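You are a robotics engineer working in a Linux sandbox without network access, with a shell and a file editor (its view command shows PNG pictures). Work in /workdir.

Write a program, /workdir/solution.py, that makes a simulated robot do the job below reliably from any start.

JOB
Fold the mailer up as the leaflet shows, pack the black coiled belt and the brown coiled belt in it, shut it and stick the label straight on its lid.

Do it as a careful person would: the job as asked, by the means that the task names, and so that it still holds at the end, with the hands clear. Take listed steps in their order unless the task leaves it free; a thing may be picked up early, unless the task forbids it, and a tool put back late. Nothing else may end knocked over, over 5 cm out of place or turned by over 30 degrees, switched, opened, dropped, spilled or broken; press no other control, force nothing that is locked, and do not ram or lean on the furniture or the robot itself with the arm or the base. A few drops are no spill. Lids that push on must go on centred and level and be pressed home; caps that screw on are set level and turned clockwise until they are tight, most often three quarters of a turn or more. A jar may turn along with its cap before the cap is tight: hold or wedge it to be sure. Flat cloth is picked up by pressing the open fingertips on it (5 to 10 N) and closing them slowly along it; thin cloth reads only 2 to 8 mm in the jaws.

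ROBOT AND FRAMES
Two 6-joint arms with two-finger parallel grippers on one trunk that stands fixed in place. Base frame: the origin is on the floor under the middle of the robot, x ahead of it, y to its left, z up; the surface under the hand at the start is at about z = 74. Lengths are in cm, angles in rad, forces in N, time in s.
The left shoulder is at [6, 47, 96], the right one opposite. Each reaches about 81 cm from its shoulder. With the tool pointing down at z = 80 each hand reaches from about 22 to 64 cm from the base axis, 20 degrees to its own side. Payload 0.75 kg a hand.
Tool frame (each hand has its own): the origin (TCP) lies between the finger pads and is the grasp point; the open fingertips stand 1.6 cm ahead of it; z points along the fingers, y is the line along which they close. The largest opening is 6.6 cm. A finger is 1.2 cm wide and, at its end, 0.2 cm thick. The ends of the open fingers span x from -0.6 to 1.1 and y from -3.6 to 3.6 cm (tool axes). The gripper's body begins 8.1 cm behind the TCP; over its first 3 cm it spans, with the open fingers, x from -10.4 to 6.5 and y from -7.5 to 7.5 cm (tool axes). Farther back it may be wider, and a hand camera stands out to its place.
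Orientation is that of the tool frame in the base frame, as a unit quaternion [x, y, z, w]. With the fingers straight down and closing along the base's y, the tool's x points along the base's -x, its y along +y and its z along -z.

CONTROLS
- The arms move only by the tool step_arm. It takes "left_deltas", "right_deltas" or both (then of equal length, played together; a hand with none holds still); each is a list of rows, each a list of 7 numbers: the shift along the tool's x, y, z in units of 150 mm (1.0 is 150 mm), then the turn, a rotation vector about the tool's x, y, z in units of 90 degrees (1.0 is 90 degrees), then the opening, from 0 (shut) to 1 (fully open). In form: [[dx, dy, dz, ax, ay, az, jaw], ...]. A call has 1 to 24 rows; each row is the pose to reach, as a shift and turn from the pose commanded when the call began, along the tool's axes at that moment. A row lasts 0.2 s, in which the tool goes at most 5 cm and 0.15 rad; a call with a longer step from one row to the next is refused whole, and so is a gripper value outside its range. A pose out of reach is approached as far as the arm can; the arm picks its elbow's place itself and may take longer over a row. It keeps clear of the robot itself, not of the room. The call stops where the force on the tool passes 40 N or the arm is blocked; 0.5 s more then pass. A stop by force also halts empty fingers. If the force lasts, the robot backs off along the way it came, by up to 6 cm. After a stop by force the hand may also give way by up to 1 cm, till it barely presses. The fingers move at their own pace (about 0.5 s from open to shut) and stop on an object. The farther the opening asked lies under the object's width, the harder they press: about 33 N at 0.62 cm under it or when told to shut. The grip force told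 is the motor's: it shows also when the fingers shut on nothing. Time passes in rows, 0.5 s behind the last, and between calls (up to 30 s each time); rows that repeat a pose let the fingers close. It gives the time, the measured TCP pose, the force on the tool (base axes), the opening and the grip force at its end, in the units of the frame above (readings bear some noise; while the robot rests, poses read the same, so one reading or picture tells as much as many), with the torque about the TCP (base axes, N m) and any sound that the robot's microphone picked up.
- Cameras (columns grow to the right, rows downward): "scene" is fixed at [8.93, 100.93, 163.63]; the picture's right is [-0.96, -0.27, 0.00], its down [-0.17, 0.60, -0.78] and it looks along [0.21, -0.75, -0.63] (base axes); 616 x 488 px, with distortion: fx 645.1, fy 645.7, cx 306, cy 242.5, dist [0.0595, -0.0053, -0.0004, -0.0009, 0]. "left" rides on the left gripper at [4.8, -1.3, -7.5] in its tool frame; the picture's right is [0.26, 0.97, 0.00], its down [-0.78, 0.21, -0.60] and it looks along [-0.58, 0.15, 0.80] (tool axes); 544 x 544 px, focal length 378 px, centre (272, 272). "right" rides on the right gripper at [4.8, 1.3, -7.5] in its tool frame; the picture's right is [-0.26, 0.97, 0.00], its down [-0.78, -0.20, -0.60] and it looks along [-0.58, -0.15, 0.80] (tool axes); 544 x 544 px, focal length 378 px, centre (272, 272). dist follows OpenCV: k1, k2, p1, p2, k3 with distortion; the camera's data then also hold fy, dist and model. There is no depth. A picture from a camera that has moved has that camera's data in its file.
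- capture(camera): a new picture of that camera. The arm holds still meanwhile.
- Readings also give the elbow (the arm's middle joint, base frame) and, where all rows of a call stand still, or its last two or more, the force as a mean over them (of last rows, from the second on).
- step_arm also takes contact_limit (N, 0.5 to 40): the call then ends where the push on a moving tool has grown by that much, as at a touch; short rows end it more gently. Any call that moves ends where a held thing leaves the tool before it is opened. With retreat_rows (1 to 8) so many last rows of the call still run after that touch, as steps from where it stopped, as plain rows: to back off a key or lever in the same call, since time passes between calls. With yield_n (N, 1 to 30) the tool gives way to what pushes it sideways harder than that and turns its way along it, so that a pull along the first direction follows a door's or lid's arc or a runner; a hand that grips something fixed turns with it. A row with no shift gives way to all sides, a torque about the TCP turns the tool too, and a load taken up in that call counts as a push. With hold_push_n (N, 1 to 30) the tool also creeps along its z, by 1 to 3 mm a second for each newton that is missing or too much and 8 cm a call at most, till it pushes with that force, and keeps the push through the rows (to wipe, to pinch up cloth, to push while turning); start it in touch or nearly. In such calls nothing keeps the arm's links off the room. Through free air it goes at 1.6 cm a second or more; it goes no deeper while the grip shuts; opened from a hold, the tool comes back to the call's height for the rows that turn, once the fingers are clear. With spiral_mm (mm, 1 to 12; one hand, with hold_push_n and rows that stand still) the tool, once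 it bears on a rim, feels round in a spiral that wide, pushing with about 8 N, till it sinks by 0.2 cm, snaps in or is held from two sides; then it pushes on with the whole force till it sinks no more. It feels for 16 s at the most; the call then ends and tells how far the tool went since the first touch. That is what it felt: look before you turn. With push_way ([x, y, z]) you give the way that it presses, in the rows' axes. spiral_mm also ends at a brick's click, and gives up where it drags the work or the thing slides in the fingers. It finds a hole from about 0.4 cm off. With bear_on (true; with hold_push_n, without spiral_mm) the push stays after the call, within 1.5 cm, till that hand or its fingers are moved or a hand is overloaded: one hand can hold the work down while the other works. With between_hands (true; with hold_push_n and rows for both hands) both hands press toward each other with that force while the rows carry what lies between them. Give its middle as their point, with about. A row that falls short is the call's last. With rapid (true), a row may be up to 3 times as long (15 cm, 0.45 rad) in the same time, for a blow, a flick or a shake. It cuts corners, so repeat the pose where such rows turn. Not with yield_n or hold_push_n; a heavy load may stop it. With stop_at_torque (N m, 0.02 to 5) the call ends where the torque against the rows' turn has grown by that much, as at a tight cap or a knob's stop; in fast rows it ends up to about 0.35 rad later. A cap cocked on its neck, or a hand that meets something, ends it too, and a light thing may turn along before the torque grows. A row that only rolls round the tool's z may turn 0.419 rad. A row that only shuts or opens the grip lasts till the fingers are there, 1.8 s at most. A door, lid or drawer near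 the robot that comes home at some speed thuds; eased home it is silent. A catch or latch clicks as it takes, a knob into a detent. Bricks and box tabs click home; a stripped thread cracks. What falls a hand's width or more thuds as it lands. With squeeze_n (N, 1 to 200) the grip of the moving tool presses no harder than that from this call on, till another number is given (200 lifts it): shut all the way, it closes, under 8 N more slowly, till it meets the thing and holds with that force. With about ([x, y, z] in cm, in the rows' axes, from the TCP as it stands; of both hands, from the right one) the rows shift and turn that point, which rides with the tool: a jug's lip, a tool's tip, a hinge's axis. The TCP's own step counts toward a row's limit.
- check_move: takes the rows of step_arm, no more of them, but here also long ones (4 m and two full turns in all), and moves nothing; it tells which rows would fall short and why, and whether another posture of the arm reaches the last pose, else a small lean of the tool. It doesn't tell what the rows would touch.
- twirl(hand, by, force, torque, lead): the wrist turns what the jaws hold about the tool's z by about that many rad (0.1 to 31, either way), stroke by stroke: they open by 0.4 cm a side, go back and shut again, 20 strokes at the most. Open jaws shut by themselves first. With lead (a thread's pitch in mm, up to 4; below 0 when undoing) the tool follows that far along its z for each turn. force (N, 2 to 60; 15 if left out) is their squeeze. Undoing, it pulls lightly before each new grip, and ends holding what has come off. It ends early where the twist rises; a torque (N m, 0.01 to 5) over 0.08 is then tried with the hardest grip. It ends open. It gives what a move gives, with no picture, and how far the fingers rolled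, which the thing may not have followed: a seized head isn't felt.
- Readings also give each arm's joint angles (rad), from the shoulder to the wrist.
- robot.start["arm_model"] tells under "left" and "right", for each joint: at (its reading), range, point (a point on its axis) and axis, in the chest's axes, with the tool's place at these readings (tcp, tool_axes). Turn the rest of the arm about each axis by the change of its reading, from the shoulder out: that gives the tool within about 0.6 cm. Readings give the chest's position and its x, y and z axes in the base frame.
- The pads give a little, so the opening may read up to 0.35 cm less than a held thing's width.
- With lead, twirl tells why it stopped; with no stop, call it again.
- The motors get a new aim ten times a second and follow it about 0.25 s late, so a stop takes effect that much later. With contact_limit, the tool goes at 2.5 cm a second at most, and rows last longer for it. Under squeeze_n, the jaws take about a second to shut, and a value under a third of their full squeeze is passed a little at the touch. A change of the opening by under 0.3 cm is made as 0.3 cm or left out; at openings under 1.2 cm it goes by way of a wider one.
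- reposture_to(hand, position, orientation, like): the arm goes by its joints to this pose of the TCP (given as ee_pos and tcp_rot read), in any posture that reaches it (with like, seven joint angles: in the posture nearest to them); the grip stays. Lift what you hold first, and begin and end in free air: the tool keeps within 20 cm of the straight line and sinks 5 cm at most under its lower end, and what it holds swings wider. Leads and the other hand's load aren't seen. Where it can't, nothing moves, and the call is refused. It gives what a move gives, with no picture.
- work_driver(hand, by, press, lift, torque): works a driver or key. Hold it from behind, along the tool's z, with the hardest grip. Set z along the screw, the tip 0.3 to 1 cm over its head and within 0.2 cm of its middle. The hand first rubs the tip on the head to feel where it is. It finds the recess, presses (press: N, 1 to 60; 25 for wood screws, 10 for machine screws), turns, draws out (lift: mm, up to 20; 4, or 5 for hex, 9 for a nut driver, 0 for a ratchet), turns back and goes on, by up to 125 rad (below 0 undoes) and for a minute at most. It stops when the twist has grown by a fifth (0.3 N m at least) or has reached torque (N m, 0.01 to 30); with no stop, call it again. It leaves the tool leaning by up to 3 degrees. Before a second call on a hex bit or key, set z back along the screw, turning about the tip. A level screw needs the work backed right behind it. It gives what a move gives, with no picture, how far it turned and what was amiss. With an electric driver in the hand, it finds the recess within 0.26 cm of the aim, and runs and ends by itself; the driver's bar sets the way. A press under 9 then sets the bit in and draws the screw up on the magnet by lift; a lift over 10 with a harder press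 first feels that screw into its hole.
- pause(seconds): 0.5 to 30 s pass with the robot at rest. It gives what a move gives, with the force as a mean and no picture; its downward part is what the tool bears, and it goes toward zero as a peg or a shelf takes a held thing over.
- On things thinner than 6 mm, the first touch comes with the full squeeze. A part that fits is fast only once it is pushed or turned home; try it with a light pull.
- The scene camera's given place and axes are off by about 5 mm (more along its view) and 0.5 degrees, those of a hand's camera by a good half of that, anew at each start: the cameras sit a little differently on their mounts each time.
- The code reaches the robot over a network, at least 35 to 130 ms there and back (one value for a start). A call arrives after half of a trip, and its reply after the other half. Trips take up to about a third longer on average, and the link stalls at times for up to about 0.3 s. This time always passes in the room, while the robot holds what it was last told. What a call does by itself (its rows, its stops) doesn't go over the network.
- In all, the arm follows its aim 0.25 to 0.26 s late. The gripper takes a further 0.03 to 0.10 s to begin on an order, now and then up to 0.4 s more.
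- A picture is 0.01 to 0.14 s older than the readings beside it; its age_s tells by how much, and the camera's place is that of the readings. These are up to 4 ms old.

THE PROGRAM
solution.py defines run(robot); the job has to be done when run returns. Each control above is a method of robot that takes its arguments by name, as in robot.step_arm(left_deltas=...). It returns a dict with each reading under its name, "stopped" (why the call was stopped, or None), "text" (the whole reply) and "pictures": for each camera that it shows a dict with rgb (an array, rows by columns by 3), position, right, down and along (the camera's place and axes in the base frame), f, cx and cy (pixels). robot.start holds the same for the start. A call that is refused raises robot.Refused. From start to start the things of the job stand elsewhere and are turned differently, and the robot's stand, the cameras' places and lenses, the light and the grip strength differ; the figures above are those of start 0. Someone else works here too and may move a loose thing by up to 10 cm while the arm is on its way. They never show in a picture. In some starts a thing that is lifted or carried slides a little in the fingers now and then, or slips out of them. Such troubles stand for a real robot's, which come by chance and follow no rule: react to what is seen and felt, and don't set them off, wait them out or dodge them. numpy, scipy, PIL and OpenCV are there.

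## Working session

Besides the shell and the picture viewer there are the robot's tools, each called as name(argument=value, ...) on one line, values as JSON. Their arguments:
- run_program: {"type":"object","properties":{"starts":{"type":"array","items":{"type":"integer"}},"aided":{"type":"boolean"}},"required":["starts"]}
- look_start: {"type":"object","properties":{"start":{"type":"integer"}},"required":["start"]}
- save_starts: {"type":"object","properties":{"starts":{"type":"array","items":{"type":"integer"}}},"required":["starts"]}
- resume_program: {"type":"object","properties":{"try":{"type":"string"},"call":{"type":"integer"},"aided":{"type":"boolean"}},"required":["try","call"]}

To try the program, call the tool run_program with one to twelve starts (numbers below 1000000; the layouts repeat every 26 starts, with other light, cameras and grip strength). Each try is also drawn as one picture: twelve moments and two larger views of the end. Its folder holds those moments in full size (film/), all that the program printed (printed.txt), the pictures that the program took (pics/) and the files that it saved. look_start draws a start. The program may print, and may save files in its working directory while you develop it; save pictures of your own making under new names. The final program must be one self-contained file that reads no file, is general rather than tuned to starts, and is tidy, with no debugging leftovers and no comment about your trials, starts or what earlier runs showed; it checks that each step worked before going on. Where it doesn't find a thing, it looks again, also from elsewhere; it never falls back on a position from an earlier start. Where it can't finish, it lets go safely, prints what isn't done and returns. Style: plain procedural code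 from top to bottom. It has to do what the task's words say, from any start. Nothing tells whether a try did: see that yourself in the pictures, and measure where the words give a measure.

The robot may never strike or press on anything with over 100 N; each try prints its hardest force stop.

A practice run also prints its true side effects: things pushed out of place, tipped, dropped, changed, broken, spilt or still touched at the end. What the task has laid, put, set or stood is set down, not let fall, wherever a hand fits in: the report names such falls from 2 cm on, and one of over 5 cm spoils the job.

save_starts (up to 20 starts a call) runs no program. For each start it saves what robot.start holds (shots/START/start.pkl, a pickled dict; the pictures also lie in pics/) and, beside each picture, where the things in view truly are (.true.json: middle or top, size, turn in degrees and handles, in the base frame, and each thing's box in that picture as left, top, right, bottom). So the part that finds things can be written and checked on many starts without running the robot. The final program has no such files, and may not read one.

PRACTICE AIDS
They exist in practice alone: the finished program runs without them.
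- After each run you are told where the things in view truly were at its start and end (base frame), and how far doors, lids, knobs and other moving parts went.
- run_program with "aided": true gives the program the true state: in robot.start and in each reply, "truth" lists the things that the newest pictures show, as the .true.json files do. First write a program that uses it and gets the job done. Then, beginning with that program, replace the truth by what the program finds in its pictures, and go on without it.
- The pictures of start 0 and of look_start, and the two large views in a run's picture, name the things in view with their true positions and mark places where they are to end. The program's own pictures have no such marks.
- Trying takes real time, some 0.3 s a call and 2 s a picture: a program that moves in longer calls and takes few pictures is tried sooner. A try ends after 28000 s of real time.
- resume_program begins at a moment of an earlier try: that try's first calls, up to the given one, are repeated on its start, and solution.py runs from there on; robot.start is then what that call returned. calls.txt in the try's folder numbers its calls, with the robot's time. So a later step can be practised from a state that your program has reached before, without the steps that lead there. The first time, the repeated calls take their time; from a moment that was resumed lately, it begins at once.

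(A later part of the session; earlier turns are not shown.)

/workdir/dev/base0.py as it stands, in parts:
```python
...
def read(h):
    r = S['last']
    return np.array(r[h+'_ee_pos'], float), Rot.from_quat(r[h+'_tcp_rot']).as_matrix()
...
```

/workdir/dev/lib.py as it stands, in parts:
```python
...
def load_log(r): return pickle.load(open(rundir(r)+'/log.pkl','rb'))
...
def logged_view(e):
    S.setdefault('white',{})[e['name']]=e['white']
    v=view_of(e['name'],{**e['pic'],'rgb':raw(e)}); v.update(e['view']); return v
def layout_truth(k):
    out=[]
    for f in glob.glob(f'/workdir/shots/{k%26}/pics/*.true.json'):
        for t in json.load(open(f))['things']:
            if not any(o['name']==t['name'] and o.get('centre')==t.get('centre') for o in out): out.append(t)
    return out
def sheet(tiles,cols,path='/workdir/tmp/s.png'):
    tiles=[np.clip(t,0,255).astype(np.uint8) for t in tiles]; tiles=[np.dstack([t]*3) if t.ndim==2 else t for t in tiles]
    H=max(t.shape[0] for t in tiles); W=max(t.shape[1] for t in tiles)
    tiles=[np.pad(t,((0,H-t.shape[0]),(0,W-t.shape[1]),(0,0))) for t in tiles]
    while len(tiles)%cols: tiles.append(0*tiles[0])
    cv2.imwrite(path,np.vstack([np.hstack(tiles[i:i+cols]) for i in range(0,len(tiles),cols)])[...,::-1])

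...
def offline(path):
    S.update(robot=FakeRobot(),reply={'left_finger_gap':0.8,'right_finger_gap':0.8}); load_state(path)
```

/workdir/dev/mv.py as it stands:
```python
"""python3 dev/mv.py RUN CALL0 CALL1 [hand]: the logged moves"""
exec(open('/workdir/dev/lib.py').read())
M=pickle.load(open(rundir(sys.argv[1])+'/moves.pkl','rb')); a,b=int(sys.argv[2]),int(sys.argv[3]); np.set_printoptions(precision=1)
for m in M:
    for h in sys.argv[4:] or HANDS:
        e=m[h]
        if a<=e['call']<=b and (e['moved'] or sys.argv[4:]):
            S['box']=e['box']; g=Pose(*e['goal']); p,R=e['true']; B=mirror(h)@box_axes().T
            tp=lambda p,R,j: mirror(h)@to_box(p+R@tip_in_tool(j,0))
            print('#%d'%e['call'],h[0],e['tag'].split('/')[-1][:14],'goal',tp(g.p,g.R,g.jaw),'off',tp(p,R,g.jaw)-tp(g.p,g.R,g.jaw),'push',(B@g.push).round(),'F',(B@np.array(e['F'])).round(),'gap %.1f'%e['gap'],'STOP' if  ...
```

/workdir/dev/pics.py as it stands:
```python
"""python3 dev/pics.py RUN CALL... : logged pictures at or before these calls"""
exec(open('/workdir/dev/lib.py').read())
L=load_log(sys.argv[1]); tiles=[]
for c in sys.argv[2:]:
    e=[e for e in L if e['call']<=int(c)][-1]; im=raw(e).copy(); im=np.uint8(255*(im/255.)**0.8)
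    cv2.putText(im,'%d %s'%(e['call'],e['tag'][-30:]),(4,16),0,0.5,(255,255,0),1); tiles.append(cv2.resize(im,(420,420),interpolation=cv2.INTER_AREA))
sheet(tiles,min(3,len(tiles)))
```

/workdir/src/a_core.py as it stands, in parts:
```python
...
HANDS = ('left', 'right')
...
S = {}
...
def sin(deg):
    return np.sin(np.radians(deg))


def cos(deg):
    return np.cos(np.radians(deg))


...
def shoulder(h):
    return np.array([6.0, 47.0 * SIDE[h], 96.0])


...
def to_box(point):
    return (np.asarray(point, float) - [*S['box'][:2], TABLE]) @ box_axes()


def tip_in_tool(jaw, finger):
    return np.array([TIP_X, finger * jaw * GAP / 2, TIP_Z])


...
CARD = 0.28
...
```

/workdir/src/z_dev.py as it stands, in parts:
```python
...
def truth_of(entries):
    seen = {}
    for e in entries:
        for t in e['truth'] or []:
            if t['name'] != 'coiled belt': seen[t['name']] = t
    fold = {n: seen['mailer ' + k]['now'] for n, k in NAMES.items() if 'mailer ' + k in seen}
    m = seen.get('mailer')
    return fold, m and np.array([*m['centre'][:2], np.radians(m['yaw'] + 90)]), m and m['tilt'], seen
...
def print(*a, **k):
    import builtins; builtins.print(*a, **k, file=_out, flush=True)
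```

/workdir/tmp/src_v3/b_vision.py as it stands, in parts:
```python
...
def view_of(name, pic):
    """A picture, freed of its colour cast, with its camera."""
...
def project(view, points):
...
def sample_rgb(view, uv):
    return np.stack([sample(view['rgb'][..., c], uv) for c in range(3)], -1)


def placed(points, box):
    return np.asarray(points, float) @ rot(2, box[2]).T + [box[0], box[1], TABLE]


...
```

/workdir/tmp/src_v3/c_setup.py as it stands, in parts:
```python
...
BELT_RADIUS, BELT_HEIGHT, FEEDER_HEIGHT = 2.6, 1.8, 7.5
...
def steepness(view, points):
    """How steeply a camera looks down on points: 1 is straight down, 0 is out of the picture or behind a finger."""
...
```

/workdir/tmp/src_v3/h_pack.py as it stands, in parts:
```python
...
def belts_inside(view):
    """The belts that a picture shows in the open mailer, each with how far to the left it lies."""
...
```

```bash
cd /workdir; export OMP_NUM_THREADS=1 OPENBLAS_NUM_THREADS=1; cat > tmp/dr.py <<'E'
exec(open('/workdir/dev/lib.py').read())
np.set_printoptions(precision=1,suppress=True)
for d in sorted(glob.glob('runs/'+sys.argv[1]+'_*')):
    M=pickle.load(open(d+'/moves.pkl','rb')); states=sorted(int(os.path.basename(f)[1:-4]) for f in glob.glob(d+'/s[0-9]*.pkl'))
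    i=0
    while i<len(M):
        if M[i]['left']['tag'].endswith('drag/carry') and not M[i-1]['left']['tag'].endswith('drag/carry'):
            j=i
            while 'lift_off' not in M[j+1]['left']['tag']: j+=1
            a,b=M[i-1],M[j]; n=min(s for s in states if s>b['left']['call']); after=pickle.load(open(d+'/s%d.pkl'%n,'rb'))['box']; before=a['left']['box']
            out=[]
            for h in HANDS:
                tp=lambda e: e[h]['true'][0]+e[h]['true'][1]@tip_in_tool(0,0)
                S['box']=before; p0=to_box(tp(a)); S['box']=after; p1=to_box(tp(b)); R=a[h]['true'][1]
                mv=(tp(b)-tp(a))[:2]
                out.append('%s mv %-13s lean %-11s slip %4.1f dz %4.1f'%(h[0],mv.round(),np.degrees(np.arcsin(-R[:2,2])).round(),np.linalg.norm((p1-p0)[:2]),p1[2]-p0[2]))
            print(d[-3:],' | '.join(out))
        i+=1
E
python3 tmp/dr.py 084
```

```text
130 l mv [-2. -2.]     lean [-8.  2.]   slip  0.2 dz -0.0 | r mv [15. -1.]     lean [ 9. -4.]   slip  6.2 dz -0.3
130 l mv [-2. -4.]     lean [-7.  3.]   slip  0.9 dz -0.1 | r mv [20. -4.]     lean [-14. -10.] slip  0.6 dz -0.1
130 l mv [-7.  4.]     lean [-8. -2.]   slip  1.6 dz -0.0 | r mv [-19.   1.]   lean [-7. -2.]   slip  2.7 dz  0.1
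131 l mv [-17.   6.]   lean [-7.  4.]   slip 11.2 dz -0.2 | r mv [5. 2.]       lean [-7.  4.]   slip  0.3 dz  0.0
131 l mv [-10.   3.]   lean [-8.  2.]   slip  6.4 dz -0.3 | r mv [-0.  2.]     lean [-8.  2.]   slip  0.1 dz  0.0
131 l mv [-5.  2.]     lean [-8.  1.]   slip  0.9 dz  0.0 | r mv [0. 1.]       lean [-8.  1.]   slip  0.6 dz -0.0
131 l mv [-8. -8.]     lean [-8.  2.]   slip  0.6 dz  0.0 | r mv [ -2. -11.]   lean [-8.  2.]   slip  2.1 dz  0.0
133 l mv [-10.   8.]   lean [-7.  4.]   slip  1.3 dz  0.1 | r mv [10.  6.]     lean [-7.  4.]   slip  0.3 dz -0.1
133 l mv [-8.  4.]     lean [-7.  3.]   slip  0.7 dz  0.0 | r mv [9. 1.]       lean [-7.  3.]   slip  0.2 dz -0.1
133 l mv [ 5. -9.]     lean [-8. -0.]   slip  0.2 dz -0.0 | r mv [10. -8.]     lean [-8. -1.]   slip  0.7 dz -0.2
133 l mv [4. 1.]       lean [-8. -2.]   slip  0.1 dz  0.0 | r mv [-1. -0.]     lean [-7. -2.]   slip  0.1 dz  0.0
134 l mv [-3.  1.]     lean [-8.  2.]   slip  0.5 dz  0.0 | r mv [15.  0.]     lean [-8.  2.]   slip  0.6 dz  0.1
134 l mv [2. 1.]       lean [-8. -2.]   slip  0.1 dz -0.0 | r mv [-3. -0.]     lean [-8. -2.]   slip  0.1 dz  0.0
135 l mv [4. 3.]       lean [-8. -2.]   slip  1.0 dz  0.1 | r mv [2. 2.]       lean [-8. -2.]   slip  0.3 dz -0.0
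135 l mv [-2.  4.]     lean [-8.  1.]   slip  1.1 dz  0.0 | r mv [0. 4.]       lean [-8.  1.]   slip  0.3 dz  0.0
136 l mv [-3.  3.]     lean [-9. -1.]   slip  1.8 dz  0.0 | r mv [-1.  3.]     lean [-8. -1.]   slip  1.2 dz  0.1
136 l mv [-1.  1.]     lean [-8. -1.]   slip  0.9 dz  0.0 | r mv [-0.  0.]     lean [-8. -1.]   slip  1.2 dz  0.0
136 l mv [-2. -1.]     lean [-8. -1.]   slip  0.1 dz -0.0 | r mv [ 0. -1.]     lean [-8. -1.]   slip  0.3 dz  0.0
136 l mv [-6.  3.]     lean [-7.  2.]   slip  1.1 dz  0.0 | r mv [4. 1.]       lean [-8.  3.]   slip  0.2 dz  0.0
136 l mv [-3.  0.]     lean [-8.  1.]   slip  0.6 dz  0.0 | r mv [-3. -0.]     lean [-8.  1.]   slip  0.6 dz  0.0
138 l mv [-9.  3.]     lean [-6.  5.]   slip  3.9 dz  0.1 | r mv [16.  2.]     lean [-6.  5.]   slip  0.7 dz  0.1
138 l mv [-3.  3.]     lean [-8. -0.]   slip  2.1 dz -0.0 | r mv [-1.  3.]     lean [-8. -1.]   slip  1.1 dz  0.0
138 l mv [-4. -5.]     lean [-8. -1.]   slip  0.1 dz  0.0 | r mv [ 1. -4.]     lean [-8. -1.]   slip  0.5 dz  0.0
138 l mv [-4.  1.]     lean [-8.  2.]   slip  0.2 dz  0.0 | r mv [ 6. -0.]     lean [-7.  2.]   slip  0.0 dz  0.1
138 l mv [-0. -0.]     lean [-8.  0.]   slip  0.0 dz  0.0 | r mv [-5. -0.]     lean [-8. -0.]   slip  3.6 dz -0.1
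138 l mv [-3.  5.]     lean [-8.  0.]   slip  1.2 dz  0.2 | r mv [-5.  6.]     lean [-8.  0.]   slip  0.4 dz -0.0
139 l mv [-4. -4.]     lean [-8.  1.]   slip  0.2 dz  0.0 | r mv [ 3. -3.]     lean [-8.  1.]   slip  1.0 dz  0.1
139 l mv [-6.  5.]     lean [-8.  0.]   slip  2.0 dz -0.1 | r mv [-6.  5.]     lean [-7. -0.]   slip  0.6 dz  0.0
139 l mv [ 2. -6.]     lean [-8.  1.]   slip  0.4 dz  0.0 | r mv [12. -4.]     lean [-8.  0.]   slip  0.4 dz  0.0
141 l mv [1. 9.]       lean [-8. -3.]   slip  0.8 dz  0.0 | r mv [-8.  6.]     lean [-8. -3.]   slip  0.7 dz -0.0
141 l mv [-4.  1.]     lean [-8.  2.]   slip  1.5 dz -0.0 | r mv [0. 0.]       lean [-8.  1.]   slip  0.2 dz -0.0
141 l mv [-2.  0.]     lean [-8.  0.]   slip  0.1 dz  0.0 | r mv [-2. -0.]     lean [-8.  0.]   slip  0.3 dz  0.0
155 l mv [-10.   6.]   lean [-4.  7.]   slip  0.9 dz  0.1 | r mv [ 7. -7.]     lean [-5.  7.]   slip  0.8 dz  0.1
155 l mv [-1.  0.]     lean [-7.  2.]   slip  0.1 dz  0.1 | r mv [ 1. -0.]     lean [-8.  3.]   slip  0.1 dz -0.1
155 l mv [3. 2.]       lean [-8. -1.]   slip  0.5 dz -0.0 | r mv [-2.  2.]     lean [-8. -1.]   slip  0.5 dz -0.1
155 l mv [ -7. -10.]   lean [-7.  1.]   slip  1.4 dz  0.1 | r mv [ 7. -8.]     lean [-8.  1.]   slip  1.2 dz  0.1
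155 l mv [ 2. -0.]     lean [-8. -2.]   slip  0.1 dz -0.0 | r mv [-3. -2.]     lean [-7. -3.]   slip  0.2 dz  0.0
155 l mv [-3. -1.]     lean [-8. -1.]   slip  0.7 dz  0.2 | r mv [2. 1.]       lean [-7. -1.]   slip  0.1 dz -0.0
155 l mv [8. 5.]       lean [-8. -2.]   slip  0.9 dz -0.0 | r mv [-10.   6.]   lean [10.  2.]   slip  2.1 dz -0.1
```

```bash
cd /workdir; export OMP_NUM_THREADS=1 OPENBLAS_NUM_THREADS=1; python3 dev/mv.py 084_start135 425 436 | cut -c1-160; python3 - <<'E'
exec(open('/workdir/dev/lib.py').read())
L=load_log('084_start135')
for e in L:
    if 400<e['call']<470 and ('belt' in e['tag']): print(e['call'],e['tag'][-30:],e['t'],e.get('belt'),[t['centre'] for t in e['truth'] if t['name']=='coiled belt'])
E
python3 dev/pics.py 084_start135 427 429 430
```

```text
#425 l travel goal [-9.4 31.  25.3] off [ 0.1  0.1 -0.2] push [0. 0. 0.] F [ 4. -2.  1.] gap 6.4 
#426 l travel goal [20.9 24.4 20.1] off [-0.2 -0.1 -0.4] push [0. 0. 0.] F [-7.  1.  0.] gap 6.4 
#427 l travel goal [26.3 23.4 19.3] off [-0.2 -0.1 -0.4] push [0. 0. 0.] F [-7.  2. -0.] gap 6.4 
#429 l travel goal [30.8 21.   7.8] off [-0.2 -0.3 -0.2] push [0. 0. 0.] F [-10.   3.   0.] gap 6.4 
#431 l pick_up_belt goal [31.  21.1  0.8] off [-0.2 -0.4 -0.4] push [0. 0. 0.] F [-5.  2.  1.] gap 6.4 
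#432 l pick_up_belt goal [31.  21.1  0.8] off [-0.1 -0.4 -0.4] push [0. 0. 0.] F [-3.  1.  1.] gap 4.3 
#433 l put_back_belt goal [31.  21.1  0.8] off [-0.1 -0.4 -0.4] push [0. 0. 0.] F [-7.  1.  1.] gap 5.9 
#434 l clear_hands goal [29.7 22.7  5.3] off [-0.2 -0.4 -0.4] push [0. 0. 0.] F [10. -3. -3.] gap 5.9 
#435 l travel goal [ 2.2 28.3 19.2] off [ 0.  -0.1 -0.1] push [0. 0. 0.] F [ 5. -2.  0.] gap 6.2 
#436 l travel goal [-9.4 31.  25.3] off [-0.1  0.  -0.2] push [0. 0. 0.] F [ 5. -2.  1.] gap 6.5 
403 pack_belts/make_room_to_finish 1058.8 None [[35.2, 34.1, 74.9], [68.5, 34.0, 74.9]]
405 pack_belts/make_room_to_finish 1063.7 None [[35.2, 34.1, 74.9], [68.5, 34.0, 74.9], [48.4, 30.8, 74.9]]
407 k_belt/pick_up_belt/sight_belt 1068.6 [34.5 34. ] [[35.2, 34.1, 74.9], [68.5, 34.0, 74.9], [48.4, 30.8, 74.9]]
409 k_belts/pack_belt/pick_up_belt 1072.2 [34.52 33.85] [[35.2, 34.1, 74.9], [68.5, 34.0, 74.9], [48.4, 30.8, 74.9]]
421 ck_belts/pack_belt/look_inside 1100.8 None [[42.6, 10.4, 75.2], [68.5, 34.0, 74.9]]
424 ck_belts/pack_belt/look_inside 1110.4 None [[42.6, 10.4, 75.2], [68.5, 34.0, 74.9], [48.4, 30.8, 74.9]]
428 k_belt/pick_up_belt/sight_belt 1122.0 [67.5 33.5] [[42.6, 10.4, 75.2], [68.5, 34.0, 74.9], [48.4, 30.8, 74.9]]
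430 k_belts/pack_belt/pick_up_belt 1124.6 [67.88 33.92] [[42.6, 10.4, 75.2], [68.5, 34.0, 74.9], [48.4, 30.8, 74.9]]
441 pack_belts/recover 1148.6 None [[42.6, 10.4, 75.2], [77.4, 33.6, 74.9]]
444 pack_belts/recover 1156.3 None [[42.6, 10.4, 75.2], [77.4, 33.6, 74.9]]
447 pack_belts/recover 1166.1 None [[42.6, 10.4, 75.2], [77.4, 33.6, 74.9]]
449 pack_belts/recover 1170.9 None [[42.6, 10.4, 75.2], [77.4, 33.6, 74.9], [48.4, 30.8, 74.9]]
452 ck_belts/pack_belt/look_inside 1179.9 None [[42.6, 10.4, 75.2], [77.4, 33.6, 74.9]]
454 ck_belts/pack_belt/look_inside 1184.7 None [[42.6, 10.4, 75.2], [77.4, 33.6, 74.9], [48.4, 30.8, 74.9]]
458 k_belt/pick_up_belt/sight_belt 1197.0 None [[42.6, 10.4, 75.2], [77.4, 33.6, 74.9], [48.4, 30.8, 74.9]]
466 pack_belts/recover 1215.9 None [[42.6, 10.4, 75.2], [77.4, 33.6, 74.9]]
469 pack_belts/recover 1223.5 None [[42.6, 10.4, 75.2], [77.4, 33.6, 74.9]]
```

```bash
cd /workdir; export OMP_NUM_THREADS=1 OPENBLAS_NUM_THREADS=1; python3 - <<'E'
exec(open('/workdir/dev/lib.py').read())
st=pickle.load(open('shots/0/start.pkl','rb'))
print([j['range'] for j in st['arm_model']['left']['joints']] if 'joints' in st['arm_model']['left'] else st['arm_model']['left'])
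for k in range(26):
    T_=layout_truth(k); b=[t['centre'][:2] for t in T_ if t['name']=='coiled belt']
    print(k,[(c,int(min(np.linalg.norm(np.array(c)-shoulder(h)[:2]) for h in HANDS))) for c in b])
E
cat > tmp/bi.py <<'E'
exec(open('/workdir/dev/lib.py').read())
for d in sorted(glob.glob('runs/08[04]_*')):
    L=load_log(d); out=[]
    for i,e in enumerate(L):
        if 'group' in e and ('look_inside' in e['tag'] or 'make_room_to_finish' in e['tag']) and i+1<len(L) and L[i+1].get('group')==e['group']:
            offline(d+'/s%d.pkl'%e['group']); sh=[]
            note=lambda *a: sh.append(a[1])
            belts_inside(logged_view(e))
            n=sum(t['name']=='coiled belt' and abs(to_box(t['centre'])[:2]).max()<8 for t in e['truth'] or [])
            out.append('%d:%.2f/%.2f'%(n,sh[0]['black'],sh[0]['brown']))
    print(d[-7:],' '.join(out))
E
python3 tmp/bi.py 2>&1 | tail -22
```

```text
{'at': [0.87685, 0.12252, 0.0, 1.42663, -0.00052, 1.60762, 0.87389], 'range': [[-3.05433, 3.05433], [-1.81514, 1.22173], [0.0, 0.0], [0.03491, 3.10669], [-3.05433, 3.05433], [-1.8326, 2.19911], [-3.05433, 3.05433]], 'point': [[6.0, 47.0, -4.8], [6.0, 47.0, 0.0], [6.0, 47.0, 0.0], [12.13, 39.64, 29.05], [24.91, 24.27, 29.48], [31.31, 16.58, 29.69], [31.21, 16.71, 19.22]], 'axis': [[0.0, 0.0, -1.0], [0.7687, 0.6396, 0.0], [0.0, 0.0, 0.0], [0.7687, 0.6396, 0.0], [-0.6394, 0.7685, -0.0216], [0.7687, 0.6396, 0.0004], [0.0093, -0.0119, 0.9999]], 'slides': [False, False, False, False, False, False, False], 'tcp': [31.13, 16.82, 9.72], 'tool_axes': [[-1.0, 0.0021, 0.0086], [0.0022, 0.9999, 0.0119], [-0.0085, 0.0119, -0.9999]]}
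0 [([27.4, 33.0], 25), ([59.0, 10.9], 64)]
1 [([55.3, 24.9], 54), ([30.1, 36.6], 26), ([43.4, 30.8], 40)]
2 [([50.4, 24.0], 50), ([40.7, 21.7], 42)]
3 [([57.8, 29.9], 54), ([34.8, 22.9], 37), ([43.4, 35.8], 39)]
4 [([52.2, 20.6], 53), ([52.3, 30.2], 49)]
5 [([48.4, 22.2], 49), ([68.5, 34.0], 63)]
6 [([36.1, 33.1], 33), ([50.4, 21.1], 51)]
7 [([29.0, 36.3], 25), ([28.1, 56.9], 24), ([43.4, 45.8], 37)]
8 [([33.3, 37.0], 29), ([54.1, 15.9], 57)]
9 [([58.0, 30.3], 54), ([61.2, 15.0], 63), ([43.4, 30.8], 40)]
10 [([58.6, 22.7], 57), ([30.9, 26.8], 32)]
11 [([29.9, 41.6], 24), ([55.1, 24.7], 53), ([43.4, 30.8], 40)]
12 [([29.0, 35.3], 25), ([58.8, 30.0], 55)]
13 [([27.7, 33.9], 25), ([63.2, 28.2], 60), ([48.4, 35.8], 43)]
14 [([52.5, 46.4], 46), ([53.4, 19.2], 54)]
15 [([27.8, 47.3], 21), ([56.6, 23.1], 55)]
16 [([28.6, 34.5], 25), ([37.9, 41.9], 32), ([43.4, 30.8], 40)]
17 [([60.0, 22.9], 59), ([52.8, 40.4], 47), ([43.4, 40.8], 37)]
18 [([32.3, 29.9], 31), ([44.1, 48.6], 38), ([43.4, 35.8], 39)]
19 [([63.9, 28.4], 60), ([64.5, 38.2], 59), ([48.4, 40.8], 42)]
20 [([61.7, 25.5], 59), ([31.9, 36.9], 27), ([48.4, 30.8], 45)]
21 [([30.2, 31.7], 28), ([48.4, 23.9], 48), ([38.4, 40.8], 32)]
22 [([27.1, 32.4], 25), ([55.5, 34.0], 51)]
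23 [([63.9, 22.3], 62), ([46.9, 26.3], 45)]
24 [([34.2, 46.2], 28), ([29.7, 36.5], 25), ([43.4, 40.8], 37)]
25 [([59.2, 15.9], 61), ([63.2, -20.6], 62)]
tart106 
tart111 
tart114 0:0.21/0.15 0:0.08/0.12
tart117 0:0.08/0.33 0:0.00/0.19
tart119 
tart122 0:0.08/0.10 0:0.00/0.04
tart123 0:0.04/0.04 0:0.00/0.04
tart125 0:0.15/0.12 0:0.00/0.10
tart127 0:0.10/0.06 0:0.00/0.00
tart129 
tart130 0:0.06/0.10 0:0.00/0.06 1:0.73/0.48 2:0.73/0.96
tart131 
tart133 0:0.06/0.04 0:0.00/0.00 1:1.00/0.17 2:1.00/1.00
tart134 0:0.10/0.04 0:0.00/0.04 1:1.00/0.06 2:1.00/0.98
tart135 0:0.08/0.10 0:0.00/0.06 1:0.75/0.46 1:0.73/0.71 1:0.73/0.69 1:0.73/0.58 1:0.67/0.73 1:0.75/0.54
tart136 0:0.06/0.04 0:0.00/0.04 1:0.94/0.29 2:0.98/0.94
tart138 0:0.04/0.15 0:0.00/0.08 1:0.79/0.31 2:0.75/0.98
tart139 0:0.06/0.06 0:0.00/0.04 1:1.00/0.23 2:1.00/1.00
tart141 0:0.06/0.15 0:0.00/0.10 1:1.00/0.35 2:1.00/1.00
tart155 
```

```bash
cd /workdir; export OMP_NUM_THREADS=1 OPENBLAS_NUM_THREADS=1; cat > tmp/bi2.py <<'E'
exec(open('/workdir/dev/lib.py').read())
tiles=[]; data=[]
for d in sorted(glob.glob('runs/08[04]_*')):
    L=load_log(d); seen=set()
    for i,e in enumerate(L):
        if 'group' in e and ('look_inside' in e['tag'] or 'make_room_to_finish' in e['tag']) and i+1<len(L) and L[i+1].get('group')==e['group']:
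            offline(d+'/s%d.pkl'%e['group'])
            f=glob.glob(d+'/pics/%03d_*.png'%(e['call']))
            if not f: continue
            S['white'][e['name']]=e['white']; v=view_of(e['name'],{**e['pic'],'rgb':cv2.imread(f[0])[...,::-1]}); v.update(e['view'])
            belts=[to_box(np.array(t['centre'])+[*S.get('gauge',[0,0])[:2],0])[:2] for t in e['truth'] or [] if t['name']=='coiled belt' and abs(to_box(t['centre'])[:2]).max()<8]
            data.append((d[-3:],S['box'],v,belts))
            if len(belts) in seen or not belts: continue
            seen.add(len(belts))
            G=np.stack([*np.meshgrid(np.arange(-6,6,0.06),np.arange(-9,9,0.06),indexing='ij'),np.full((200,300),2.1)],-1)[::-1,::-1]
            im=sample_rgb(v,project(v,placed(G,S['box']))); im=255*(im/255)**0.6
            tiles.append(np.ascontiguousarray(im)); cv2.putText(tiles[-1],d[-3:],(4,14),0,0.5,(255,255,0),1)
sheet(tiles,4); print(len(data))
E
ls runs/084_start135/pics | sed -n '100,112p'; python3 tmp/bi2.py
```

```text
316_left.png
319_left.json
319_left.png
327_right.json
327_right.png
330_right.json
330_right.png
346_right.json
346_right.png
349_right.json
349_right.png
355_right.json
355_right.png
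5
```

```bash
cd /workdir; export OMP_NUM_THREADS=1 OPENBLAS_NUM_THREADS=1; python3 - <<'E'
s=open('tmp/bi2.py').read()
s=s.replace("f=glob.glob(d+'/pics/%03d_*.png'%(e['call']))","P=[p for p in sorted(glob.glob(d+'/pics/*.png')) if '/000_' not in p]; f=P[i:i+1] if len(P)==len(L) else []")
s=s.replace("    L=load_log(d); seen=set()","    L=load_log(d); seen=set(); print(d,len(L),len(glob.glob(d+'/pics/*.png')))")
open('tmp/bi2.py','w').write(s)
E
python3 tmp/bi2.py | tail -12
```

```text
runs/080_start129 37 0
runs/084_start130 99 102
runs/084_start131 72 75
runs/084_start133 137 140
runs/084_start134 101 104
runs/084_start135 115 118
runs/084_start136 97 100
runs/084_start138 99 102
runs/084_start139 93 96
runs/084_start141 95 98
runs/084_start155 112 115
36
```

View /workdir/tmp/s.png

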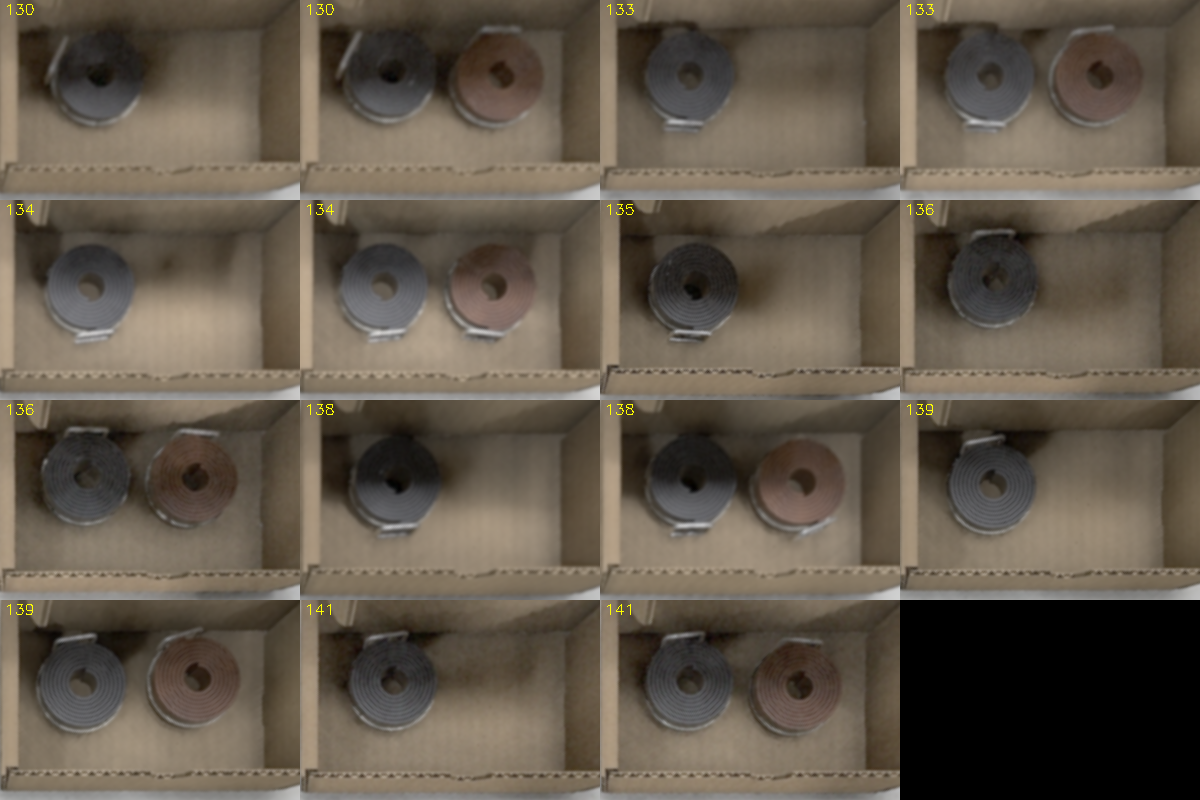

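```bash
cd /workdir; export OMP_NUM_THREADS=1 OPENBLAS_NUM_THREADS=1; cat >> tmp/bi2.py <<'E'
ring = np.array([[r * cos(a), r * sin(a), CARD + BELT_HEIGHT] for a in range(0, 360, 15) for r in (1.2, 2.1)])
places = np.mgrid[-2.5:2.6:0.5, -5.5:5.6:0.25, :1].reshape(3, -1).T
for off,tb,t0,k in ((1,.25,.11,.66),(8,.2,.09,.66),(15,.18,.08,.66),(15,.2,.06,.8),(25,.15,.05,.8),(15,.18,.05,1.0)):
    res={c:{0:[],1:[]} for c in ('black','brown')}
    for tag_,box,view,belts in data:
        rings = placed(places[:, None] + ring, box)
        red, green, blue = np.log(sample_rgb(view, project(view, rings)) + off).transpose(2, 0, 1)
        hues = {'black': red - blue < tb, 'brown': red - green > t0 + k * (green - blue)}
        for c,hue in hues.items(): res[c][int(len(belts)>(c=='brown'))].append((hue * (steepness(view, rings) > 0)).mean(1).max())
    print(off,tb,t0,k,{c:(round(max(r[0]),2),round(min(r[1]),2)) for c,r in res.items()})
E
python3 tmp/bi2.py | tail -6; python3 dev/mv.py 084_start133 419 426 | cut -c1-160;  python3 dev/mv.py 084_start133 456 463 | cut -c1-160; python3 dev/mv.py 084_start134 387 394 | cut -c1-160
```

```text
1 0.25 0.11 0.66 {'black': (np.float64(0.1), np.float64(0.65)), 'brown': (np.float64(0.29), np.float64(0.94))}
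8 0.2 0.09 0.66 {'black': (np.float64(0.1), np.float64(0.77)), 'brown': (np.float64(0.25), np.float64(0.98))}
15 0.18 0.08 0.66 {'black': (np.float64(0.1), np.float64(0.96)), 'brown': (np.float64(0.19), np.float64(1.0))}
15 0.2 0.06 0.8 {'black': (np.float64(0.1), np.float64(1.0)), 'brown': (np.float64(0.27), np.float64(0.94))}
25 0.15 0.05 0.8 {'black': (np.float64(0.1), np.float64(1.0)), 'brown': (np.float64(0.25), np.float64(0.98))}
15 0.18 0.05 1.0 {'black': (np.float64(0.1), np.float64(0.96)), 'brown': (np.float64(0.4), np.float64(0.81))}
#419 r travel goal [ 7.8 14.5 12.8] off [-0.1 -0.1  0.2] push [0. 0. 0.] F [-7.  3.  1.] gap 0.0 
#420 r fold_wing goal [ 7.6 11.2 10.5] off [-0.3 -0.1  0.2] push [0. 0. 0.] F [-7.  5.  2.] gap 0.0 
#421 r fold_wing goal [ 4.3  4.3 10.8] off [2.1 1.6 0.4] push [ 3. -1. -0.] F [-4.  6.  3.] gap 0.0 
#423 r fold_wing goal [ 1.6  9.3 10.6] off [ 0.1 -0.3  0.3] push [-1. -3.  0.] F [-3.  4.  2.] gap 0.0 
#424 r let_go goal [ 1.4 13.4 13.5] off [ 0.2 -0.2  0.1] push [0. 0. 0.] F [ 6. -5. -4.] gap 0.0 
#425 r travel goal [-7.1  7.6 22.6] off [-0.3  0.1 -0.2] push [0. 0. 0.] F [ 3. -8. -2.] gap 6.4 
#456 r travel goal [ 4.5 15.1 12.8] off [-0.1 -0.  -0.1] push [0. 0. 0.] F [-2.  1.  2.] gap 0.0 
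#457 r fold_wing goal [ 4.3 11.8 10.5] off [-0.6 -0.5  0. ] push [-1. -0. -0.] F [-6.  3.  2.] gap 0.0 
#458 r fold_wing goal [ 4.   4.2 10.7] off [0.3 0.4 0.1] push [ 3. -1.  0.] F [-6.  5.  1.] gap 0.0 
#460 r fold_wing goal [ 1.2  9.3 10.3] off [-0.7 -0.6  0.2] push [-1. -3. -0.] F [-5.  4.  1.] gap 0.0 
#461 r let_go goal [ 0.9 13.4 13.2] off [0.3 0.1 0.2] push [0. 0. 0.] F [ 6. -5. -4.] gap 0.0 
#462 r travel goal [-7.   7.6 22.6] off [-0.2 -0.1 -0.1] push [0. 0. 0.] F [  2. -10.  -1.] gap 6.6 
#387 r travel goal [ 7.8 14.5 12.8] off [ 0.1 -0.   0.2] push [0. 0. 0.] F [-7.  3.  2.] gap 0.0 
#388 r fold_wing goal [ 7.6 11.2 10.5] off [-0.2 -0.3  0.4] push [0. 0. 0.] F [-8.  5.  2.] gap 0.0 
#389 r fold_wing goal [ 4.3  4.3 10.8] off [2.1 1.6 0.4] push [ 3. -1. -0.] F [-4.  7.  3.] gap 0.0 
#391 r fold_wing goal [ 1.6  9.3 10.6] off [-0.  -0.2  0.3] push [-1. -3.  0.] F [-5.  4.  2.] gap 0.0 
#392 r let_go goal [ 1.3 13.4 13.4] off [ 0.2 -0.   0. ] push [0. 0. 0.] F [ 6. -3. -4.] gap 0.0 
#393 r travel goal [-7.1  7.6 22.6] off [-0.1 -0.  -0. ] push [0. 0. 0.] F [  3. -10.  -1.] gap 6.6 
```

```bash
cd /workdir; export OMP_NUM_THREADS=1 OPENBLAS_NUM_THREADS=1; cat > tmp/walls.py <<'E'
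exec(open('/workdir/dev/lib.py').read())
for d in sorted(glob.glob('runs/'+sys.argv[1]+'_*')):
    L=load_log(d); out=[]; G={}
    for e in L:
        if 'group' in e: G.setdefault(e['group'],[]).append(e)
    M=pickle.load(open(d+'/moves.pkl','rb')); last=0
    for g,es in G.items():
        steps={t for m in M if last<m['left']['call']<g for t in m['left']['tag'].split('/')}&{'drag','fold_ear','right_front_wall','right_back_wall','lift_side_wall','latch_side_wall','overfold_back_wall'}; last=g
        if es[0]['locked'] or not steps: continue
        f=truth_of(es)[0]; s=pickle.load(open(d+'/s%d.pkl'%g,'rb'))['fold']
        if f.get('back',0)>60 and f.get('front',0)>60: out.append('%s %.0f/%.0f(%.0f/%.0f)'%(''.join(w[0] for w in sorted(steps)[0].split('_')),f['front'],f['back'],s['front'],s['back']))
    print(d[-3:],' '.join(out))
E
python3 tmp/walls.py 084
```

```text
130 obw 86/84(86/83) fe 78/71(79/71) rfw 87/71(88/72) d 86/72(87/73) rbw 86/84(88/85) lsw 85/84(85/84)
131 
133 obw 85/84(85/83) fe 76/73(76/73) rfw 85/73(86/74) rbw 85/85(86/86) d 85/81(85/82) lsw 84/84(84/84)
134 obw 86/85(87/84) fe 78/73(79/74) rfw 87/73(88/74) rbw 87/85(88/87) d 87/82(88/83) lsw 85/84(86/85)
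135 obw 84/84(85/84) fe 75/72(76/73) rfw 85/72(85/74) rbw 85/84(86/85) lsw 85/84(85/84)
136 obw 85/85(86/85) fe 76/71(77/72) rfw 85/71(86/72) d 85/72(86/73) rbw 85/85(86/86) lsw 84/85(85/85)
138 obw 86/83(87/82) d 86/81(86/80) fe 77/70(77/70) rfw 87/70(88/70) d 87/72(87/72) rbw 87/84(87/85) lsw 85/84(85/84)
139 obw 85/84(86/84) fe 76/73(77/73) rfw 86/73(87/74) rbw 86/85(87/86) lsw 85/85(85/86)
141 obw 86/83(86/83) fe 77/72(77/73) rfw 86/72(87/73) d 86/72(87/74) rbw 86/84(87/85) lsw 86/84(86/84)
155 obw 85/82(85/81) d 85/78(85/78) fe 76/69(77/70) rfw 86/69(86/70) d 85/70(86/70) rbw 85/82(86/83) d 85/77(86/78) lsw 83/78(83/78) lsw 82/81(83/81) d 82/81(83/81) d 82/81(82/81) d 82/81(83/81) rbw 82/81(83/80) lsw 80/81(80/82) rfw 82/81(82/81) d 84/82(83/82) d 84/82(84/82) d 84/82(84/82) lsw 69/82(84/82) rfw 86/81(86/81) d 86/81(86/81) d 86/81(86/81) d 86/81(86/80) lsw 85/80(86/80)
```

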